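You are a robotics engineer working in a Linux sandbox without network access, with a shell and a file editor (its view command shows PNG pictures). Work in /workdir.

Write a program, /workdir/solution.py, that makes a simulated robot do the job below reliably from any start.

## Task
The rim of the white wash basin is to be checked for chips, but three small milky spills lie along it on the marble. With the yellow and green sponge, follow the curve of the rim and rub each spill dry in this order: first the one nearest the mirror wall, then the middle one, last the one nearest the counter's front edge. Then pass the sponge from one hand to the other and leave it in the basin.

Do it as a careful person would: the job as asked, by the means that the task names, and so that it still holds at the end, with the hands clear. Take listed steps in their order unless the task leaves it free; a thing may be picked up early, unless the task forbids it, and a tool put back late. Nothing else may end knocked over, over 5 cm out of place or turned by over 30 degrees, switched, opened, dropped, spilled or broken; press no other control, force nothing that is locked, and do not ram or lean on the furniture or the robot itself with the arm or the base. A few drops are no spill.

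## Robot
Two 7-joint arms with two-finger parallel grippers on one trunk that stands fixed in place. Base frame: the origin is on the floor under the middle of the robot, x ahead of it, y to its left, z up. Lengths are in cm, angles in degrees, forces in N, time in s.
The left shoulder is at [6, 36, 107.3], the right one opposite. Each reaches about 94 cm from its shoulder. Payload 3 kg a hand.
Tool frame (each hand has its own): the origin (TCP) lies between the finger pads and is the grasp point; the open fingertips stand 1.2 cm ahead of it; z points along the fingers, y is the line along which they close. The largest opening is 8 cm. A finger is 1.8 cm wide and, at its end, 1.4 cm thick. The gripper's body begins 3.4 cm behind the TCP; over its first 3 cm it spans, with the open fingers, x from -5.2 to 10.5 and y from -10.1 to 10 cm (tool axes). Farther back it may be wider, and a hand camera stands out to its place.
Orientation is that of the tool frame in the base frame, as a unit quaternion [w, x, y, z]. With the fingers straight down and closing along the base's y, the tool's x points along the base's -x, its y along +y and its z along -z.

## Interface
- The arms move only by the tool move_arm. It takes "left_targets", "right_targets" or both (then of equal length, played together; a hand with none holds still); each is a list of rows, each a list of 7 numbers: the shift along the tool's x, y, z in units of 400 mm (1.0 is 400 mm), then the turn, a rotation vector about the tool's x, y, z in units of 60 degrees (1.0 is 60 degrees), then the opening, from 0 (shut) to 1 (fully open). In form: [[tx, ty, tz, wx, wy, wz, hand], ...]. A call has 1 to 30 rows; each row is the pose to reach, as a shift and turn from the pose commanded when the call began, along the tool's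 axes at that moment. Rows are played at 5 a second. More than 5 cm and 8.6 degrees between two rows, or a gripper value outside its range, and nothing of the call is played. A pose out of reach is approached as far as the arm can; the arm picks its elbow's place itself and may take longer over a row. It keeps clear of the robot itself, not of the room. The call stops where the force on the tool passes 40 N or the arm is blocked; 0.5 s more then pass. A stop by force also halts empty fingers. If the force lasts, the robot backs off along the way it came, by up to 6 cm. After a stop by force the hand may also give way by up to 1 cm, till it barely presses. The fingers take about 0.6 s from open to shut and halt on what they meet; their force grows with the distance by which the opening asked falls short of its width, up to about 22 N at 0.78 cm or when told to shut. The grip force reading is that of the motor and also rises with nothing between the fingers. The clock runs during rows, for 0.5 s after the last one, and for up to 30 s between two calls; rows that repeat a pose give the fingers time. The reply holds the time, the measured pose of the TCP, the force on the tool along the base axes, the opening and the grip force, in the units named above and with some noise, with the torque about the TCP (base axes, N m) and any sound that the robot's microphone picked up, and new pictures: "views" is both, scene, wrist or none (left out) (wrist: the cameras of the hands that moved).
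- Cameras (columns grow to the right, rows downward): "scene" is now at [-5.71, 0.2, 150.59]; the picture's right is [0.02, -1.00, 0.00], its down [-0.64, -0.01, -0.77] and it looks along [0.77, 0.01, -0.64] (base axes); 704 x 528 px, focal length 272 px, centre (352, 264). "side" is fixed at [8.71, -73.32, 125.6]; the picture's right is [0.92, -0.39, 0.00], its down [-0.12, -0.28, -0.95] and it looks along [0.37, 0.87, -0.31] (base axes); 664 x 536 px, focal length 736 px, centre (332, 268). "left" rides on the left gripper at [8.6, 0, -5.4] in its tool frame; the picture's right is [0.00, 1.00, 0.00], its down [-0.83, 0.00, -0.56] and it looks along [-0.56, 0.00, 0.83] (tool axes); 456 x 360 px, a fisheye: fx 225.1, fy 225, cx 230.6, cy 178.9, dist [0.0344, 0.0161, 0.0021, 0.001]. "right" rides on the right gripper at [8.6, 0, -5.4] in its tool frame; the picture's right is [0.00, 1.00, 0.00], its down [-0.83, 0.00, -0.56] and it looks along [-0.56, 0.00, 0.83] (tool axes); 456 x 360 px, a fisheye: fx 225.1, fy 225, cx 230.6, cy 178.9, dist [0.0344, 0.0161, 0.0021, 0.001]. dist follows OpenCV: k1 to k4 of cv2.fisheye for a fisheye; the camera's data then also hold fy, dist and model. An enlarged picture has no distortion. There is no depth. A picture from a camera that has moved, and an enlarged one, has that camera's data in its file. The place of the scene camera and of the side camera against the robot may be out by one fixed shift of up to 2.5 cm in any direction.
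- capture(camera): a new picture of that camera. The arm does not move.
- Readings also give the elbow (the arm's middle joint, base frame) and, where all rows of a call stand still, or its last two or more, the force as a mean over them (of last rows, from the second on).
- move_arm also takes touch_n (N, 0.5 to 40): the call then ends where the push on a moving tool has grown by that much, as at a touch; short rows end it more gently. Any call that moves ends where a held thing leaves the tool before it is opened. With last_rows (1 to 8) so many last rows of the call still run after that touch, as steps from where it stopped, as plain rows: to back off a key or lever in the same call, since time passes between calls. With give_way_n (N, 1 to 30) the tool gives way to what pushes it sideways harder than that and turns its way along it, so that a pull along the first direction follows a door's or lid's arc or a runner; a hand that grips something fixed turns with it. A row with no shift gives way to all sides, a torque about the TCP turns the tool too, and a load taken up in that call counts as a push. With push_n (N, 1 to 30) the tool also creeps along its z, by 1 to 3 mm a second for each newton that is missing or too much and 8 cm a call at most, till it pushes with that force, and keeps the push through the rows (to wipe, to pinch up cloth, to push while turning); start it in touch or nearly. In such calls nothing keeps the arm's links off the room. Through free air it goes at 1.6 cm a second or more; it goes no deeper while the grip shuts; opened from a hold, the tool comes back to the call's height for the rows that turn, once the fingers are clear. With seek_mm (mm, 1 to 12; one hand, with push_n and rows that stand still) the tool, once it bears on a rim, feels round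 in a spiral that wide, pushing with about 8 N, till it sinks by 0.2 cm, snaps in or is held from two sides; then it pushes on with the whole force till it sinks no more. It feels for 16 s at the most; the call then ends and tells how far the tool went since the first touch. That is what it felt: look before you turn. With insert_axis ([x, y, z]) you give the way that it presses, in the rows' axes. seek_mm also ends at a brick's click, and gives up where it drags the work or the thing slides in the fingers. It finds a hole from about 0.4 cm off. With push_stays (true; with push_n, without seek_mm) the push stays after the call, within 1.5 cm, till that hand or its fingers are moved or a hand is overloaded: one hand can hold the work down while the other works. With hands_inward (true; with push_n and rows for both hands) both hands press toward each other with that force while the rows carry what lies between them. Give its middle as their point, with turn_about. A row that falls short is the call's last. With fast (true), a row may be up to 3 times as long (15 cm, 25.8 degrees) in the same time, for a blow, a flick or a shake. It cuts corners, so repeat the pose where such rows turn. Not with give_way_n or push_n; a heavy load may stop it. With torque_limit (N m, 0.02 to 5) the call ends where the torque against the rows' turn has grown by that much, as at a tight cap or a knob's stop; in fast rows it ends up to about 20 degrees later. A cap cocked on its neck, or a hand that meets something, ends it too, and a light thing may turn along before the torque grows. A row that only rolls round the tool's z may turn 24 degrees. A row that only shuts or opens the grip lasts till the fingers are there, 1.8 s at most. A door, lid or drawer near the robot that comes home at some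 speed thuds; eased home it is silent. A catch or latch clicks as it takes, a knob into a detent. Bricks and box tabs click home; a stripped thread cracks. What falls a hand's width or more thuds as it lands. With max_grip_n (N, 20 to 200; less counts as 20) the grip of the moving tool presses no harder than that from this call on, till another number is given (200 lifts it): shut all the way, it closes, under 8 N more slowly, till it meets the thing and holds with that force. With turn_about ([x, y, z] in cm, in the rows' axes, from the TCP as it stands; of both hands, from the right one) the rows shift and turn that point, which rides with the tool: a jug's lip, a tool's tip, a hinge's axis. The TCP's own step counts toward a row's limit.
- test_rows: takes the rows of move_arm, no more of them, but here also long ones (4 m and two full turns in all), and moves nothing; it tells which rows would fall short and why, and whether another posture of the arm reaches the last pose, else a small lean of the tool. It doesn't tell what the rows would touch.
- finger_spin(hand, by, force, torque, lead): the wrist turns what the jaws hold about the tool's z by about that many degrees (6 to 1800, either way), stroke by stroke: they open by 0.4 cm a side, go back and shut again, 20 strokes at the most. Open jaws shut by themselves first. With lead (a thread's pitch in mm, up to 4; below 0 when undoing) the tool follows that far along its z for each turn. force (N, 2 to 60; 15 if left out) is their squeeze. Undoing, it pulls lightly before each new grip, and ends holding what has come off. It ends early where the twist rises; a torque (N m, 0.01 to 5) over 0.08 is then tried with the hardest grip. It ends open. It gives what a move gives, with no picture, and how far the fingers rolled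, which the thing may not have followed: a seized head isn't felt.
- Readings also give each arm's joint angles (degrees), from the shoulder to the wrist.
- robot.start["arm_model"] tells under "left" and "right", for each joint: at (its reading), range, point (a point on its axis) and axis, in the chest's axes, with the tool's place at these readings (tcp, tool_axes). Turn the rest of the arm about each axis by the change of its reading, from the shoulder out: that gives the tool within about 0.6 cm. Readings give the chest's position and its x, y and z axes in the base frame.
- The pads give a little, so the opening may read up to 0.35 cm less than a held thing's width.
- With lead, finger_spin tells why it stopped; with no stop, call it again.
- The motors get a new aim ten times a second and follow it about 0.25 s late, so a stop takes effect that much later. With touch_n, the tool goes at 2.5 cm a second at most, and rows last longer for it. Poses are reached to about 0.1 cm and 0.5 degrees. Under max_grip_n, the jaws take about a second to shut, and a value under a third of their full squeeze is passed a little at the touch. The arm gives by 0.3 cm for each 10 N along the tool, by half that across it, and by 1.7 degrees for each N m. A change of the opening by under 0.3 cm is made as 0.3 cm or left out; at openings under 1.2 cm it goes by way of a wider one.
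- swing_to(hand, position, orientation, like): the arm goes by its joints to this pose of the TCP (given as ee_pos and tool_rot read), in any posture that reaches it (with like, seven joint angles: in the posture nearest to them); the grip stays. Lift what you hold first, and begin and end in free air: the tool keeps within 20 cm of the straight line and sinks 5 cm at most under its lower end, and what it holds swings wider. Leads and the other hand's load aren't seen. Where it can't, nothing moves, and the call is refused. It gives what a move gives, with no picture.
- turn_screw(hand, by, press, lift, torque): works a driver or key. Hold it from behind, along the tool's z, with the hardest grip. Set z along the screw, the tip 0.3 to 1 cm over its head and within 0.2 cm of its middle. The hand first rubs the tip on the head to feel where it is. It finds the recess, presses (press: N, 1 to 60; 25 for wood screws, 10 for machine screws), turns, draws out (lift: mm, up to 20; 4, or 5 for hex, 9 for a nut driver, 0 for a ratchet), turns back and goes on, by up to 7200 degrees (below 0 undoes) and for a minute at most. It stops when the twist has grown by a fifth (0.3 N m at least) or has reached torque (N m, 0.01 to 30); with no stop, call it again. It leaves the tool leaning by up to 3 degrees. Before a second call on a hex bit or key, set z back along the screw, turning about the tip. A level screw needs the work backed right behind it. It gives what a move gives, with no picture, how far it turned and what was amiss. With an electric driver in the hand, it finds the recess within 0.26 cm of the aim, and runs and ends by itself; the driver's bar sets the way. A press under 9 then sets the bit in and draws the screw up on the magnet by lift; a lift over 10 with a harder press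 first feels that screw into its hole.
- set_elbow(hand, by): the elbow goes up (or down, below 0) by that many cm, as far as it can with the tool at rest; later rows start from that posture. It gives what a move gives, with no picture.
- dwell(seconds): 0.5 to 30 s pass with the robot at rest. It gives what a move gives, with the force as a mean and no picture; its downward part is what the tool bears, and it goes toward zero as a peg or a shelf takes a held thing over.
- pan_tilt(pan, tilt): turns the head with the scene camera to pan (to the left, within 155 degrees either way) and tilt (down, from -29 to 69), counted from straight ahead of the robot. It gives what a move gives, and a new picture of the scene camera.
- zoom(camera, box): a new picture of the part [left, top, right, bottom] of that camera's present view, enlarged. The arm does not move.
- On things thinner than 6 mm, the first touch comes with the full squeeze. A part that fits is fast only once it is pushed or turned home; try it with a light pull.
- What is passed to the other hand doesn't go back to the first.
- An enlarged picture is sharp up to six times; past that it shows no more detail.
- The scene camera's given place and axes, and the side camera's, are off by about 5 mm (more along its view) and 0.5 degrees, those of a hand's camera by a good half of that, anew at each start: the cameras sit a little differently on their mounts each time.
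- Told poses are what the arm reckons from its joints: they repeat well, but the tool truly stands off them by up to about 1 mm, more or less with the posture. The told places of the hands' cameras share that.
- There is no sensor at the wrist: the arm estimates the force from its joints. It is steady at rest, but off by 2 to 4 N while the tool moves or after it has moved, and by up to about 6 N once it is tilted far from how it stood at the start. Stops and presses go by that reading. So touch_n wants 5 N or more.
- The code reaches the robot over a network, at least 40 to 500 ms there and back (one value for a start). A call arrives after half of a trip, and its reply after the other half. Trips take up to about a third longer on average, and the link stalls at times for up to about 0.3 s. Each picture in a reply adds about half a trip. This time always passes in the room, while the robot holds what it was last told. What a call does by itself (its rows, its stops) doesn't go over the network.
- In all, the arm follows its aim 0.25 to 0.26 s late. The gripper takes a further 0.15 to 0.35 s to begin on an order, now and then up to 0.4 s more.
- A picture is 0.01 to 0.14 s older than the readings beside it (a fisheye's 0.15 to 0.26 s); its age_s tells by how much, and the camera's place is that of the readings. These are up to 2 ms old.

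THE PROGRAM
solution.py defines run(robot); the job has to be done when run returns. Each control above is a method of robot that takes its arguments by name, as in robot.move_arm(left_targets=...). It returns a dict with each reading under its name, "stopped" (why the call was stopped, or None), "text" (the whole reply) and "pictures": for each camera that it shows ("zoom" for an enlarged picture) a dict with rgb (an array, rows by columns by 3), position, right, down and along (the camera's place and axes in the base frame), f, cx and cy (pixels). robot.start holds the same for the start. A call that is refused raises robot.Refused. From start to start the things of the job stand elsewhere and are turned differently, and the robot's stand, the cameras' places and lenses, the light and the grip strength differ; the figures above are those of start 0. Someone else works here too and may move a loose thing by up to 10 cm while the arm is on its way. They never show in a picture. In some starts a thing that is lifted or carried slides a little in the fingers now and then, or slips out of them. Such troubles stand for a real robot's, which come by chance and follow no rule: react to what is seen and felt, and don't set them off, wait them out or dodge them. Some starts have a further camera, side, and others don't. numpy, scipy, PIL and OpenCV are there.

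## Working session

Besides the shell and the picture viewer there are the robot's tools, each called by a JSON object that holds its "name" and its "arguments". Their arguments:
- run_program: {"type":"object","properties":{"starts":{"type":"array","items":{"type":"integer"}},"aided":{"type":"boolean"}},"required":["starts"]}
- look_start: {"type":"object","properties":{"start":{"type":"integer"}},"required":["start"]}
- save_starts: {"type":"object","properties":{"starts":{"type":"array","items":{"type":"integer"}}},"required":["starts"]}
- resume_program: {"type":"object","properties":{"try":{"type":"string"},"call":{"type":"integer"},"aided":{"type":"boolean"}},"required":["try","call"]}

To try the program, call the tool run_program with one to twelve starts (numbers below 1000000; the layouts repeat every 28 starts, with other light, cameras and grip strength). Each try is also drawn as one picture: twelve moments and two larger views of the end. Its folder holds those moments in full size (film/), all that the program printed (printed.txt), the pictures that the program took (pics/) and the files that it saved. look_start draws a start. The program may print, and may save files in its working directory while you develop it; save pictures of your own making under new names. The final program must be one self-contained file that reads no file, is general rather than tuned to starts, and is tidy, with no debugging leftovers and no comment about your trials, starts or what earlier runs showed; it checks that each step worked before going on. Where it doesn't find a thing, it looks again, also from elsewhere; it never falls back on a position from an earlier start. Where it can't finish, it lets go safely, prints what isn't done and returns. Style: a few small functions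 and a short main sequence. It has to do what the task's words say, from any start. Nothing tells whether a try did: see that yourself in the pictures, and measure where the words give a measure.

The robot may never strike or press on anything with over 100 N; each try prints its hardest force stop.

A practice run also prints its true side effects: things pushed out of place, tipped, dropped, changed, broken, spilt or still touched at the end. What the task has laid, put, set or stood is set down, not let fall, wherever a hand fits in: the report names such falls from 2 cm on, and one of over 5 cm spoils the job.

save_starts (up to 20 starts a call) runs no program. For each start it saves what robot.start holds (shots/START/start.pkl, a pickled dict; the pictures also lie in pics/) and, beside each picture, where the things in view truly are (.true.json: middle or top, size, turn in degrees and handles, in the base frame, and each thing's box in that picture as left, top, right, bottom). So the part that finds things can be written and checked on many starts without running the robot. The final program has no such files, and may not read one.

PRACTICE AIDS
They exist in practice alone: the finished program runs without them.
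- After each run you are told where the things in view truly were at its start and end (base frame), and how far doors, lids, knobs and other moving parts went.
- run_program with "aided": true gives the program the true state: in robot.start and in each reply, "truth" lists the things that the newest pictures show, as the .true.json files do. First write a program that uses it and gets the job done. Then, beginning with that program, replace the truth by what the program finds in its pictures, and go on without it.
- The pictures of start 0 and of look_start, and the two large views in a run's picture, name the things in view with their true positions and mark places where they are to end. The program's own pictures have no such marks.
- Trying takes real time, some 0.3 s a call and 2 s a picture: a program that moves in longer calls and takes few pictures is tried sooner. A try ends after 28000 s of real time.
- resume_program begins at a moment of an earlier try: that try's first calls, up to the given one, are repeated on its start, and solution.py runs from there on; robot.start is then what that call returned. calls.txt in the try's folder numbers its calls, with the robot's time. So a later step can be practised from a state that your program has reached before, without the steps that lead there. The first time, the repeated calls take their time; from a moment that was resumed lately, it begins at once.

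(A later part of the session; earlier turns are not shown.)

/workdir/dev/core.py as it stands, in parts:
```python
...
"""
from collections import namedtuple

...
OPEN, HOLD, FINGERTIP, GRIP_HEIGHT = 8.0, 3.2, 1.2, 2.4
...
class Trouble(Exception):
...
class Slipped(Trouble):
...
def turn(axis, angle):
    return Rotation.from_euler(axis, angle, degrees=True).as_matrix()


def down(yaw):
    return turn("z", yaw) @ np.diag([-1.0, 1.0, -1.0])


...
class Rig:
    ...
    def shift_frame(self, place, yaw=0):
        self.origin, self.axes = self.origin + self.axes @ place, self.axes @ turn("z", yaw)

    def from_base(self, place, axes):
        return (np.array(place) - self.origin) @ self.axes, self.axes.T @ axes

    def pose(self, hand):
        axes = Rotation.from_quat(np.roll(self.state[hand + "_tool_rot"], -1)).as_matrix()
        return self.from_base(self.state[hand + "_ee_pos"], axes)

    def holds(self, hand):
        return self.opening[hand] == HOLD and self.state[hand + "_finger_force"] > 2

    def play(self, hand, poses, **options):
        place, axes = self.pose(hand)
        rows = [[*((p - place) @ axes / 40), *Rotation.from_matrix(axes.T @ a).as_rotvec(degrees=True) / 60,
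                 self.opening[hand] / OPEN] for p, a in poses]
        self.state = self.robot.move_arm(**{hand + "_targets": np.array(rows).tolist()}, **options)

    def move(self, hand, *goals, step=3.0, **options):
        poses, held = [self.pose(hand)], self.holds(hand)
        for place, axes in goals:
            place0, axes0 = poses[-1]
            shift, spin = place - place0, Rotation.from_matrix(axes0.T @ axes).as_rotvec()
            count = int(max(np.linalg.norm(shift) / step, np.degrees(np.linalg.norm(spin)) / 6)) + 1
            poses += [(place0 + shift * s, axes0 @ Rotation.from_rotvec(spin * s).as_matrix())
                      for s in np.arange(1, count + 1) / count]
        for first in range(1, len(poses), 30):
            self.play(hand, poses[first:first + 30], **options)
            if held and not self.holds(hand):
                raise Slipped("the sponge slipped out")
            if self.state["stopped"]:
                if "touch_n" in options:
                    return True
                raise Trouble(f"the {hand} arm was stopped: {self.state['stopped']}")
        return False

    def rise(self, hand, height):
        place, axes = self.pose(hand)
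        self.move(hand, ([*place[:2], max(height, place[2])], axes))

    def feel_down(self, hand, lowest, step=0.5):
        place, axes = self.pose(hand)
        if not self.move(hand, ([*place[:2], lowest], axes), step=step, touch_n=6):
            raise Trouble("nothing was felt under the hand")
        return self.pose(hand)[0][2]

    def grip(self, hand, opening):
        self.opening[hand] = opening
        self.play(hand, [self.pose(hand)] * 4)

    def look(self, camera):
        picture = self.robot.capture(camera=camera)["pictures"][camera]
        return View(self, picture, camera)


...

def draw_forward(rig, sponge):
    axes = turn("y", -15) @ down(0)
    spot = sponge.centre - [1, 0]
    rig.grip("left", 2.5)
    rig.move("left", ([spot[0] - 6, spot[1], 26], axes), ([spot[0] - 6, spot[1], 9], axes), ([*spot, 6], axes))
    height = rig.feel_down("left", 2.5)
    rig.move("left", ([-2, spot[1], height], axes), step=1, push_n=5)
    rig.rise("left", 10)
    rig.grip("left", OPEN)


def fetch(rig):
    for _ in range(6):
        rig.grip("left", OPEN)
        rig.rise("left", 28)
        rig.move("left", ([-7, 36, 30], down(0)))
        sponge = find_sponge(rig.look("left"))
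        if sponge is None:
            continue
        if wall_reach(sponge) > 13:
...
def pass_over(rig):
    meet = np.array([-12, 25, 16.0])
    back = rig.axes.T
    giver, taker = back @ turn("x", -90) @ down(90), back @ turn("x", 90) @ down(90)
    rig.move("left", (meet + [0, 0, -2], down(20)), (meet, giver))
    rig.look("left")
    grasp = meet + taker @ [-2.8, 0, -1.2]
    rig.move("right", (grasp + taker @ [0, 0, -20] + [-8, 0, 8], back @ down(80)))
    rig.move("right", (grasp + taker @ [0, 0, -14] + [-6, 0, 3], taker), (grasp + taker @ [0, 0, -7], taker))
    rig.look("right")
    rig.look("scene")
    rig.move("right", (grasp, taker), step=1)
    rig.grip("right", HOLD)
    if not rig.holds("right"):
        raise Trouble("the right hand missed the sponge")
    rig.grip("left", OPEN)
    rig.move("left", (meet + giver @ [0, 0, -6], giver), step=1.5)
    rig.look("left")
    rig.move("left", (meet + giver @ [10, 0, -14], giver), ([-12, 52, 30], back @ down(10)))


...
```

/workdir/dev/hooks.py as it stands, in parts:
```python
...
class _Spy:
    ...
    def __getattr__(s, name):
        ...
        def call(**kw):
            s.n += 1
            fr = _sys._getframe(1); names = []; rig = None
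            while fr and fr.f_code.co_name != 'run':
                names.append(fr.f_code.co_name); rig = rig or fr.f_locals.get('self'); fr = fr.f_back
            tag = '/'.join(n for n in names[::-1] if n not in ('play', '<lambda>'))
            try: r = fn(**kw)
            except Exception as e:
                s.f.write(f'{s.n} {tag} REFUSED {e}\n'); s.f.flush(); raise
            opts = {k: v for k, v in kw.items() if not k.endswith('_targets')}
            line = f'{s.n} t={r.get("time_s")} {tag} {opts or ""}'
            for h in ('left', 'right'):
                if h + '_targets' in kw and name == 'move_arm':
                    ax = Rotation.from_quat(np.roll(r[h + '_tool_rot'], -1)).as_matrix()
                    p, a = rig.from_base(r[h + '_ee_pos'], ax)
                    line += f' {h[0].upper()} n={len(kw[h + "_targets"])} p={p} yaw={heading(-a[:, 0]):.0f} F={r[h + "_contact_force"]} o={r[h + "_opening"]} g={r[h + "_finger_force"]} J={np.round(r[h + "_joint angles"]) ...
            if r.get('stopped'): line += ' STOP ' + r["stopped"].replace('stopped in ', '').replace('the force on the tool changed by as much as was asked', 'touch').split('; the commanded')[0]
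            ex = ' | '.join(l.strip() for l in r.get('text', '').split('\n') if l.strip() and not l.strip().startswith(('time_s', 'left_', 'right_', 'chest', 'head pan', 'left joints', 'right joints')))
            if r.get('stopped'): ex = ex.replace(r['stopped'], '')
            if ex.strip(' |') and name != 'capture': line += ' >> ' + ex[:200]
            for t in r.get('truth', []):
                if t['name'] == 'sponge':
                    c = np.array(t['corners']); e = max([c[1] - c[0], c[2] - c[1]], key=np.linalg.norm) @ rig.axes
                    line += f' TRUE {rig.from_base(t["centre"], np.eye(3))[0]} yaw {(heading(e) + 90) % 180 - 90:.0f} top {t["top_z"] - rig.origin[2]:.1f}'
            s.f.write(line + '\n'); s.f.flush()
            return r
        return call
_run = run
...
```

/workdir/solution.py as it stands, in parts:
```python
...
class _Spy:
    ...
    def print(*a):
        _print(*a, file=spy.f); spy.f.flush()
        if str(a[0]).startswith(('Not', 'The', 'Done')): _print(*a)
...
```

View /workdir/dev/m1.png

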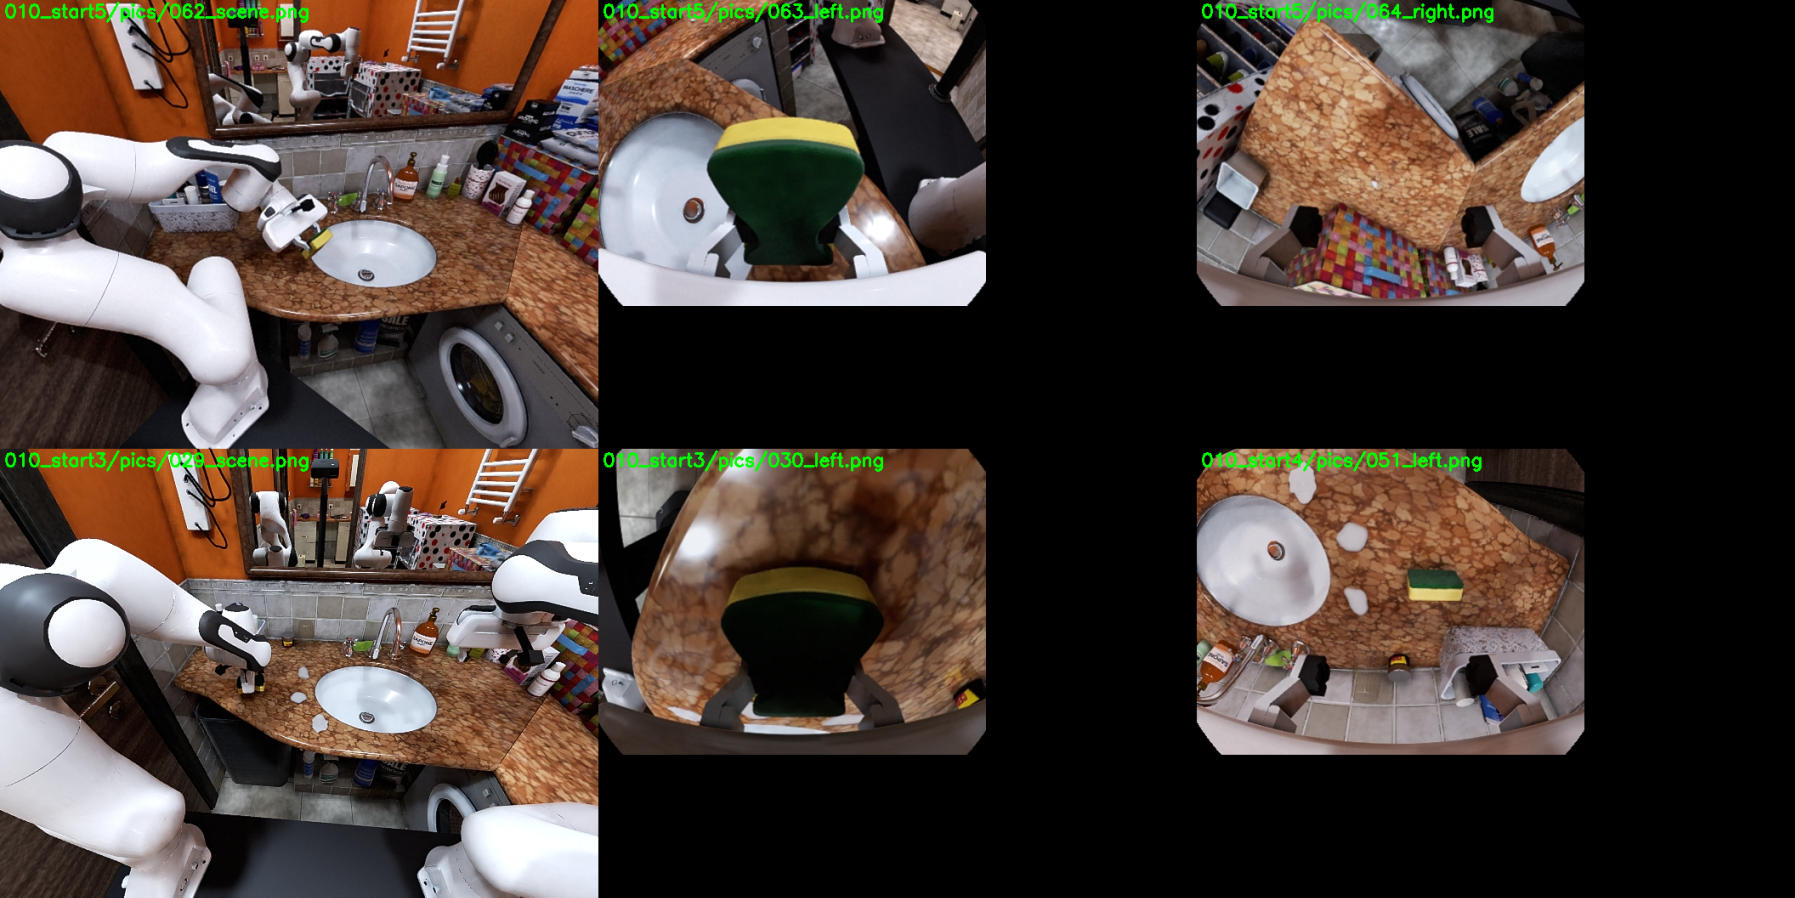

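```bash
cd /workdir; cat > dev/x1.py <<'E'
def run(robot):
    robot.start.setdefault('pictures', {})
    rig = Rig(robot); rig.gains = dict(left=np.ones(3), right=np.ones(3), scene=np.ones(3))
    rig.shift_frame([56.31, -21.04, 89.5], -1.44)
    def row(o, n, **kw):
        r = robot.move_arm(left_targets=[[0, 0, 0, 0, 0, 0, x / 8] for x in np.resize(o, n)], **kw); rig.state = r
        print(o, n, kw, r['time_s'], r['left_opening'], r['left_finger_force'], r['left_contact_force'], r['stopped'], [t['centre'] for t in r['truth'] if t['name'] == 'sponge'])
        return r
    r = row([3.2], 4); print(r['text'])
    row([3.2], 2); row([3.2], 2)
    for k in range(3):
        row([8], 4); row([3.2], 4); row([3.2], 2)
    for k in range(3):
        row([8], 4); row([7, 6.2, 5.5, 4.8, 4.2, 3.7, 3.2, 3.2], 8); row([3.2], 2)
    for k in range(2):
        row([8], 4); row([0], 4); row([0], 2)
    for k in range(2):
        row([8], 4); row([4], 4); row([4], 2)
E
cat dev/core.py dev/x1.py > solution.py; sed -n 18,24p runs/010_start3/calls.txt
```

```text
18 29.0 s capture
19 30.7 s move_arm
20 36.0 s move_arm
21 37.2 s move_arm
22 39.3 s move_arm
23 40.6 s move_arm
24 41.1 s capture
```

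{"name": "resume_program", "arguments": {"try": "010_start3", "call": 21, "aided": true}}

```text
start 3: the program ran to its end; ended at 118 s after 33 calls; force stops 0; side effects: sponge is still touched; picture: runs/011_start3/film.png
truly, at the start (base frame, cm): sponge middle [52.8, 24.4, 91.1]; wash basin top [56.5, -21.5, 73.8], turned 180.0 degrees; hair gel tube middle [76.2, 31.4, 101.5], turned -135.0 degrees; basin hot tap middle [80.5, -13.8, 95.9], turned to 0.0 degrees (shut 0.0, open 180.0); basin plug rod middle [80.4, -24.3, 95.8], slid to -0.0 (shut 0.0, open 2.0); deodorant stick middle [76.4, 39.3, 98.5], turned -110.0 degrees; door lever middle [27.6, 59.5, 110.0], turned to -0.0 degrees (shut 0.0, open 35.0); basin cold tap middle [79.7, -34.2, 95.9], turned to 0.0 degrees (shut 0.0, open 180.0); herb tonic bottle middle [80.7, 28.5, 97.9], turned -110.0 degrees; body foam can middle [81.3, 35.0, 100.3], turned -110.0 degrees; basin plug middle [56.5, -21.5, 74.8], slid to 0.8 (shut 0.0, open 0.8); dental floss card middle [77.0, 45.8, 96.8], turned -95.0 degrees; lace pattern basket middle [80.0, 39.2, 95.9], turned 173.0 degrees; mouthwash bottle middle [81.6, 42.5, 100.1], turned -100.0 degrees; green basin cloth middle [85.8, -21.7, 90.5], its own corners [[86.1, -14.8, 89.6], [85.9, -28.1, 89.6], [83.0, -28.9, 91.2], [82.3, -15.6, 91.0]], 34% lying open; soap pump middle [82.5, -45.3, 110.3], slid to -0.0 (shut 0.0, open 1.3)
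truly, at the end (base frame, cm): sponge middle [52.2, 24.6, 91.1]; wash basin top [56.5, -21.5, 73.8], turned 180.0 degrees; hair gel tube middle [76.2, 31.4, 101.5], turned -135.0 degrees; deodorant stick middle [76.4, 39.3, 98.5], turned -110.0 degrees; herb tonic bottle middle [80.7, 28.5, 97.9], turned -110.0 degrees; lace pattern basket middle [80.0, 39.2, 95.9], turned 173.0 degrees; body foam can middle [81.3, 35.0, 100.3], turned -110.0 degrees; dental floss card middle [77.0, 45.8, 96.8], turned -95.0 degrees; hair wax tin middle [85.4, 14.5, 92.3], turned -120.0 degrees; mouthwash bottle middle [81.6, 42.5, 100.1], turned -100.0 degrees; ribbed rinse cup middle [84.4, 6.2, 95.8], turned 180.0 degrees; deodorant can middle [83.3, 49.1, 97.1], turned -100.0 degrees; soap pump middle [82.5, -45.3, 110.3], slid to -0.0 (shut 0.0, open 1.3)
truly, parts that move: basin hot tap turns from 0 (shut) to 180 (open) degrees: 0 at the start, 0 to 0 on the way, 0 at the end; basin plug rod slides from 0 (shut) to 20 (open) mm: -0 at the start, -0 to -0 on the way, -0 at the end; door lever turns from 0 (shut) to 35 (open) degrees: -0 at the start, -0 to -0 on the way, -0 at the end; basin cold tap turns from 0 (shut) to 180 (open) degrees: 0 at the start, 0 to 0 on the way, 0 at the end; basin plug slides from 0 (shut) to 8 (open) mm: 8 at the start, 8 to 8 on the way, 8 at the end; soap pump slides from 0 (shut) to 13 (open) mm: -0 at the start, -0 to -0 on the way, -0 at the end
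nded pose is now the measured one [[53.0, 24.4, 91.2]]
[3.2] 2 {} 47.4 3.2 10.1 [1.1, 0.1, 2.4] None [[53.0, 24.4, 91.2]]
[8] 4 {} 49.7 7.99 0.1 [0.8, 0.1, 0.2] None [[53.0, 24.4, 91.1]]
[3.2] 4 {} 52.2 3.14 9.7 [0.8, 0.6, 2.1] stopped in row 2 (left hand): the held thing left the tool; the commanded pose is now the measured one [[53.1, 24.4, 91.2]]
[3.2] 2 {} 53.6 3.14 9.9 [0.8, 0.5, 2.4] None [[53.0, 24.4, 91.2]]
[8] 4 {} 56.0 7.99 0.1 [1.0, 0.9, 0.2] None [[53.0, 24.4, 91.1]]
[3.2] 4 {} 58.5 3.46 7.9 [1.0, 1.2, 3.1] stopped in row 2 (left hand): the held thing left the tool; the commanded pose is now the measured one [[53.1, 24.4, 91.2]]
[3.2] 2 {} 59.9 3.17 9.0 [1.1, 1.4, 3.7] None [[53.1, 24.4, 91.2]]
[8] 4 {} 62.3 7.99 0.1 [1.1, 1.3, 1.3] None [[53.1, 24.4, 91.1]]
[7, 6.2, 5.5, 4.8, 4.2, 3.7, 3.2, 3.2] 8 {} 70.1 3.14 9.0 [1.6, 1.2, 4.5] None [[53.1, 24.4, 91.2]]
[3.2] 2 {} 71.5 3.14 9.4 [1.6, 1.2, 4.6] None [[53.1, 24.4, 91.2]]
[8] 4 {} 74.1 7.99 0.0 [2.5, 0.8, 1.3] None [[53.2, 24.4, 91.1]]
[7, 6.2, 5.5, 4.8, 4.2, 3.7, 3.2, 3.2] 8 {} 76.3 4.85 4.2 [2.5, 1.3, 2.8] stopped in row 4 (left hand): the held thing left the tool; the commanded pose is now the measured one [[53.1, 24.4, 91.1]]
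[3.2] 2 {} 78.7 3.33 8.1 [2.2, 1.2, 3.3] stopped in row 2 (left hand): the held thing left the tool; the commanded pose is now the measured one [[53.2, 24.4, 91.2]]
[8] 4 {} 80.9 7.99 0.1 [3.3, 1.1, 0.6] None [[53.2, 24.4, 91.1]]
[7, 6.2, 5.5, 4.8, 4.2, 3.7, 3.2, 3.2] 8 {} 84.1 3.17 7.9 [2.6, 1.2, 3.0] stopped in row 8 (left hand): the held thing left the tool; the commanded pose is now the measured one [[53.2, 24.4, 91.2]]
[3.2] 2 {} 85.5 3.17 7.7 [2.4, 1.3, 3.0] None [[53.2, 24.4, 91.2]]
[8] 4 {} 87.9 7.99 0.0 [2.4, 0.6, 0.2] None [[53.2, 24.4, 91.1]]
[0] 4 {} 91.8 0.56 26.4 [1.2, 1.4, 8.9] None [[53.4, 24.4, 91.3]]
[0] 2 {} 93.3 0.56 26.3 [1.2, 1.5, 8.7] None [[53.4, 24.4, 91.3]]
[8] 4 {} 97.3 7.99 0.0 [1.0, 0.7, -0.8] None [[53.2, 24.9, 91.1]]
[0] 4 {} 103.9 0.0 14.2 [-0.1, 1.6, 3.9] None [[53.2, 24.8, 91.2]]
[0] 2 {} 105.2 0.0 13.7 [-0.2, 1.4, 3.9] None [[53.2, 24.8, 91.2]]
[8] 4 {} 107.6 7.99 0.1 [0.5, 0.9, 2.5] None [[51.2, 24.3, 92.2]]
[4] 4 {} 109.8 4.03 1.7 [-0.1, 1.6, 2.3] None [[52.4, 24.6, 91.1]]
[4] 2 {} 111.2 4.03 1.6 [0.1, 1.6, 2.2] None [[52.4, 24.6, 91.1]]
[8] 4 {} 113.3 7.99 0.1 [1.0, 1.2, 2.2] None [[51.2, 24.3, 92.2]]
[4] 4 {} 116.3 4.03 0.4 [1.6, 0.8, 2.4] None [[52.2, 24.6, 91.1]]
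[4] 2 {} 117.7 4.03 0.6 [1.6, 0.9, 2.6] None [[52.2, 24.6, 91.1]]
```

```bash
cd /workdir; cat > dev/rel.py <<'E'
import sys,re,glob,numpy as np
for d in sorted(glob.glob(f'/workdir/runs/{sys.argv[1]}*')):
    out=[]; last=None
    for l in open(d+'/spy.txt'):
        m=re.search(r'^(\d+) t=(\S+) (\S+) .*?([LR]) n=\d+ p=\[(.*?)\].*? o=(\S+) g=(\S+).*TRUE \[(.*?)\]',l)
        if not m: continue
        p=np.array(m[5].split(),float); t=np.array(m[8].split(),float); g=float(m[7])
        if g>2 or 'STOP' in l and 'touch' not in l:
            e=t-p; v=np.array([np.hypot(*e[:2]),e[2]])
            if last is None or np.abs(v-last).max()>.25 or 'left the' in l: out.append(f'{m[1]}:{m[3].split("/")[0][:4]}{m[4]}({v[0]:.1f},{v[1]:.1f})o{m[6]}g{g}'+('!' if 'left the' in l else '')); last=v
    print(d.split('/')[-1],' '.join(out))
E
python3 dev/rel.py 010; head -c 1500 runs/011_start3/printed.txt
cat > dev/x1.py <<'E'
def run(robot):
    robot.start.setdefault('pictures', {})
    rig = Rig(robot); rig.gains = dict(left=np.ones(3), right=np.ones(3), scene=np.ones(3))
    rig.shift_frame([62.62, 24.31, 89.54], 44.03); rig.opening['left'] = HOLD
    np.set_printoptions(precision=1, suppress=True, linewidth=200)
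    def log(tag, h='left'):
        r = rig.state
        print(tag, r['time_s'], rig.pose(h)[0], np.round(r[h + '_joint angles']).astype(int), rig.from_base(r[h + '_elbow'], np.eye(3))[0].round(), r['stopped'])
    def up(h='left'):
        rig.state = robot.set_elbow(hand=h, by=20); log('  up', h)
    log('start'); up()
    meet = np.array([-12, 18, 16.0]); back = rig.axes.T
    giver, taker = back @ turn("x", -90) @ down(90), back @ turn("x", 90) @ down(90)
    a0 = down(20); rig.move('left', (meet, a0)); log('via'); up()
    rv = Rotation.from_matrix(a0.T @ giver).as_rotvec()
    for s in (.25, .5, .75, 1):
        rig.move('left', (meet, a0 @ Rotation.from_rotvec(rv * s).as_matrix())); log(s); up()
    robot.capture(camera='scene')
E
cat dev/core.py dev/x1.py > solution.py
```

```text
010_start1 22:fetcL(0.4,-0.8)o3.46g9.3 23:fetcL(0.4,-1.0)o3.42g8.7 26:wipeL(0.3,-0.8)o3.46g9.1 30:wipeL(0.4,-1.1)o3.42g8.7 33:wipeL(0.4,-0.8)o3.46g9.2 38:wipeL(0.3,-1.1)o3.42g8.5 41:wipeL(0.3,-0.8)o3.46g8.9 45:wipeL(0.3,-1.0)o3.42g9.3 48:passL(1.1,0.3)o3.42g9.0 55:passR(0.1,-2.7)o3.42g7.0 60:put_R(2.8,-0.6)o3.46g8.0 64:put_R(2.8,-0.1)o3.46g8.7
010_start2 22:fetcL(0.2,-0.8)o3.42g9.4 24:fetcL(0.2,-1.2)o3.39g8.5 26:wipeL(0.2,-0.8)o3.42g9.5 27:wipeL(0.1,-0.5)o3.42g9.8 29:wipeL(0.2,-1.1)o3.39g8.7 34:wipeL(0.1,-0.8)o3.42g9.8 37:wipeL(0.3,-1.1)o3.39g8.8 42:wipeL(0.1,-0.8)o3.42g9.3 43:wipeL(0.1,-0.4)o3.42g9.3 45:wipeL(0.2,-1.1)o3.39g8.6 48:passL(1.1,0.1)o3.39g8.8 55:passR(0.1,-2.9)o3.36g7.1 60:put_R(3.1,-0.4)o3.39g7.7 64:put_R(3.1,0.1)o3.39g8.4
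010_start3 22:fetcL(0.1,-0.8)o2.61g14.9! 23:fetcL(0.0,-1.1)o2.57g14.5!
010_start4 
010_start5 22:fetcL(0.2,-0.8)o3.47g9.5 23:fetcL(0.2,-1.0)o3.43g9.1 26:wipeL(0.2,-0.7)o3.47g9.8 27:wipeL(0.2,-0.4)o3.47g9.4 29:wipeL(0.2,-1.1)o3.43g9.1 33:wipeL(0.3,-0.7)o3.47g9.4 35:wipeL(0.1,-0.4)o3.47g9.4 36:wipeL(0.4,-0.5)o3.47g9.5 37:wipeL(0.3,-1.1)o3.43g9.3 41:wipeL(0.2,-0.8)o3.47g9.2 43:wipeL(0.1,-0.4)o3.47g9.2 45:wipeL(0.2,-1.0)o3.43g8.3 48:passL(1.2,-0.5)o3.43g8.7
010_start6 
010_start7 22:fetcL(0.3,-0.8)o3.34g9.0 24:fetcL(0.3,-1.1)o3.33g8.8 26:wipeL(0.2,-0.7)o3.34g9.8 27:wipeL(0.1,-0.4)o3.35g9.9 28:wipeL(0.3,-0.5)o3.35g10.1 29:wipeL(0.2,-1.0)o3.33g9.5 33:wipeL(0.2,-0.7)o3.34g9.6 37:wipeL(0.2,-1.0)o3.33g9.4 41:wipeL(0.2,-0.7)o3.34g9.6 45:wipeL(0.2,-1.0)o3.33g9.5 48:passL(1.1,0.2)o3.33g8.9 55:passR(0.2,-2.9)o3.3g6.7 60:put_R(3.0,-0.1)o3.34g7.7 64:put_R(3.0,0.3)o3.33g8.1
010_start8 32:fetcL(0.1,-0.8)o3.33g9.4! 34:fetcL(0.1,-1.1)o3.32g9.2 36:wipeL(0.1,-0.6)o3.33g9.6 37:wipeL(0.1,-0.3)o3.35g10.4 39:wipeL(0.2,-0.9)o3.33g8.8 43:wipeL(0.2,-0.6)o3.35g9.7 45:wipeL(0.0,-0.3)o3.35g9.4 46:wipeL(0.3,-0.4)o3.33g9.9 47:wipeL(0.2,-1.0)o3.33g9.3 51:wipeL(0.2,-0.6)o3.33g9.3 53:wipeL(0.1,-0.3)o3.35g10.4 55:wipeL(0.1,-0.9)o3.33g8.1 58:passL(1.2,0.3)o3.32g8.8 65:passR(0.0,-2.7)o3.2g8.4! 70:put_R(2.8,-0.5)o3.32g9.4 73:put_R(2.7,-0.0)o3.32g8.8
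[3.2] 4 {} 39.3 2.61 15.4 [0.6, 0.0, 2.9] stopped in row 2 (left hand): the held thing left the tool; the commanded pose is now the measured one [[53.0, 24.4, 91.2]]
time_s: 39.3
left_ee_pos: [53.05, 24.36, 92.01]
left_tool_rot: [0.0, 0.622, 0.783, 0.0]
left_contact_force: [0.6, 0.0, 2.9]
left_mean force: [0.61, -0.01, 1.46]
left_ft_torque: [0.21, -0.05, -0.08]
left_opening: 2.61
left_finger_force: 15.4
left_joint angles: [8.3, 3.1, 5.5, 139.9, -0.5, 37.0, -62.6]
left_elbow: [15.72, 33.8, 138.39]
right_ee_pos: [39.97, -38.01, 118.58]
right_tool_rot: [0.001, 0.0, 1.0, 0.0]
right_contact_force: [-1.3, -0.2, 0.4]
right_mean force: [-1.13, -0.19, 0.25]
right_ft_torque: [0.01, -0.16, 0.03]
right_opening: 7.99
right_finger_force: 0.1
right_joint angles: [7.6, -40.5, -8.1, 138.5, -5.4, 81.7, 2.2]
right_elbow: [-7.99, -39.1, 136.6]
left joints allow a turn about the tool's z of: [140.0, -180.0]
chest position: [-0.04, 0.01, 107.3]
chest axes: [[1.0, 0.0, 0.0001], [0.0, 1.0, 0.0], [-0.0001, 0.0, 1.0]]
head pan, tilt: [3.9, 40.8]
stopped in row 2 (left hand): the held thing left the tool; the commanded pose is now the measured one
[3.2] 2 {} 40.6 3.37 9.0 [0.8, -0.1, 1.0] stopped in row 2 (left hand): the held thing left the tool; the commanded pose is now the measured one [[53.0, 24.4, 91.2]]
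[3.2] 2 {} 42.0 3.3 9.9 [1.0, 0.0, 0.7] None [[53.0, 24.4, 91.2]]
[8] 4 {} 44.2 7.99 0.0 [1.0, -0.4, 0.1] None [[53.0, 24.4, 91.1]]
[3.2] 4 {} 46.0 3.2 10.2 [0.9, -0.1, 3.3] stopped in row 2 (lef
```

{"name": "resume_program", "arguments": {"try": "010_start5", "call": 46}}

```text
start 5: the program ran to its end; ended at 110 s after 12 calls; force stops 0; side effects: sponge is still touched; picture: runs/012_start5/film.png
truly, at the start (base frame, cm): sponge middle [27.5, 53.5, 91.1]; wash basin top [62.2, 24.8, 73.8], turned -135.0 degrees; hair gel tube middle [38.7, 76.1, 101.5], turned -90.0 degrees; ribbed rinse cup middle [62.4, 64.1, 95.8], turned -135.0 degrees; herb tonic bottle middle [43.9, 77.3, 97.9], turned -65.0 degrees; hair wax tin middle [57.2, 70.7, 92.3], turned -75.0 degrees; basin hot tap middle [73.7, 47.2, 95.9], turned to 0.0 degrees (shut 0.0, open 180.0); body foam can middle [39.8, 82.3, 100.3], turned -65.0 degrees; deodorant stick middle [33.3, 81.8, 98.5], turned -65.0 degrees
truly, at the end (base frame, cm): sponge middle [41.5, 27.6, 105.7]; wash basin top [62.2, 24.8, 73.8], turned -135.0 degrees; basin plug middle [62.2, 24.8, 74.8], slid to 0.8 (shut 0.0, open 0.8); basin hot tap middle [73.7, 47.2, 95.9], turned to 0.0 degrees (shut 0.0, open 180.0); cotton wool ball middle [67.1, -42.5, 90.2]; ribbed rinse cup middle [62.4, 64.1, 95.8], turned -135.0 degrees; basin plug rod middle [81.1, 39.7, 95.8], slid to -0.0 (shut 0.0, open 2.0)
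truly, parts that move: basin hot tap turns from 0 (shut) to 180 (open) degrees: 0 at the start, 0 to 0 on the way, 0 at the end; basin plug rod slides from 0 (shut) to 20 (open) mm: -0 at the start, -0 to -0 on the way, -0 at the end; basin plug slides from 0 (shut) to 8 (open) mm: 8 at the start, 8 to 8 on the way, 8 at the end; basin cold tap turns from 0 (shut) to 180 (open) degrees: 0 at the start, 0 to 0 on the way, 0 at the end
start 93.2 [-11.7  24.1  10.9] [ 20 -40 -17 164 -13  55  99] [-37.  62.  47.] None
  up 94.7 [-11.7  24.1  10.9] [ 10 -38  -6 164  -4  54  92] [-40.  59.  48.] None
via 96.4 [-12.  18.  16.] [ 17 -32  -5 152  -4  60  78] [-37.  57.  49.] None
  up 97.5 [-12.  18.  16.] [ 17 -32  -5 152  -4  60  78] [-37.  57.  49.] None
0.25 99.3 [-12.1  18.   16. ] [ 20 -32 -18 152  15  62  67] [-35.  58.  49.] None
  up 100.8 [-12.  18.  16.] [  6 -30  -4 152  23  64  60] [-38.  55.  49.] None
0.5 102.5 [-12.  18.  16.] [  7 -26 -15 151  40  72  50] [-35.  54.  50.] None
  up 103.7 [-12.  18.  16.] [  7 -26 -15 151  40  71  50] [-35.  54.  50.] None
0.75 105.4 [-11.9  18.   16. ] [  8 -18 -25 151  55  84  41] [-31.  52.  50.] None
  up 106.6 [-11.9  18.   16. ] [  8 -18 -25 151  55  84  41] [-31.  52.  50.] None
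1 108.3 [-12.   18.   16.1] [  9  -8 -32 152  69  99  34] [-28.  48.  50.] None
  up 109.5 [-12.  18.  16.] [  8  -8 -32 152  69  99  34] [-28.  48.  50.] None
```

```bash
cd /workdir; python3 - <<'E'
s=open('dev/core.py').read()
a=s.index('        for first in range(1, len(poses), 30):'); b=s.index('    def rise(')
s=s[:a]+'''        del poses[0]
        while poses:
            self.play(hand, poses[:30], **options)
            stop = self.state["stopped"]
            if held and not self.holds(hand):
                raise Slipped("the sponge slipped out")
            if stop and "left the tool" not in stop:
                if "touch_n" in options:
                    return True
                raise Trouble(f"the {hand} arm {stop}")
            del poses[:int(re.search(r"\\d+", stop)[0]) if stop else 30]
        return False

'''+s[b:]
s=s.replace('from collections import namedtuple','import re\nfrom collections import namedtuple')
s=s.replace('''        self.play(hand, [self.pose(hand)] * 4)
''','''        for _ in range(4):
            self.play(hand, [self.pose(hand)] * 3)
            if not self.state["stopped"]:
                break

    def raise_elbow(self, hand):
        self.state = self.robot.set_elbow(hand=hand, by=20)
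''')
s=s.replace('''        picture = self.robot.capture(''','''        self.state = self.robot.dwell(seconds=0.5)
        picture = self.robot.capture(''')
a=s.index('def draw_forward'); b=s.index('def fetch')
s=s[:a]+'''def draw_forward(rig, sponge):
    axes = turn("y", -20) @ down(0)
    x, y = sponge.centre + [1.8, 0]
    rig.grip("left", 2.0)
    rig.move("left", ([x - 8, y, 26], axes), ([x - 8, y, 9], axes), ([x, y, 6.5], axes))
    height = rig.feel_down("left", 2.5, step=0.2)
    rig.move("left", ([-1, y, height], axes), step=0.8)
    rig.rise("left", 10)


'''+s[b:]
s=s.replace('''    meet = np.array([-12, 25, 16.0])
    back = rig.axes.T''','''    middle = -(rig.origin[1] - 12 * rig.axes[1, 0]) / rig.axes[1, 1]
    meet = np.array([-12, np.clip(middle + 4, 18, 27), 15.0])
    back = rig.axes.T''')
s=s.replace('''    rig.move("left", (meet + [0, 0, -2], down(20)), (meet, giver))
''','''    rig.move("left", (meet + [0, 0, -2], down(20)))
    rig.raise_elbow("left")
    rig.move("left", (meet, giver))
''')
open('dev/core.py','w').write(s)
h=open('dev/hooks.py').read()
h=h.replace("            s.f.write(line + '\\n'); s.f.flush()\n            return r","            if name != 'dwell': s.f.write(line + '\\n'); s.f.flush()\n            return r")
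open('dev/hooks.py','w').write(h)
E
cat dev/core.py dev/hooks.py > solution.py
```

```text
(no output)
```

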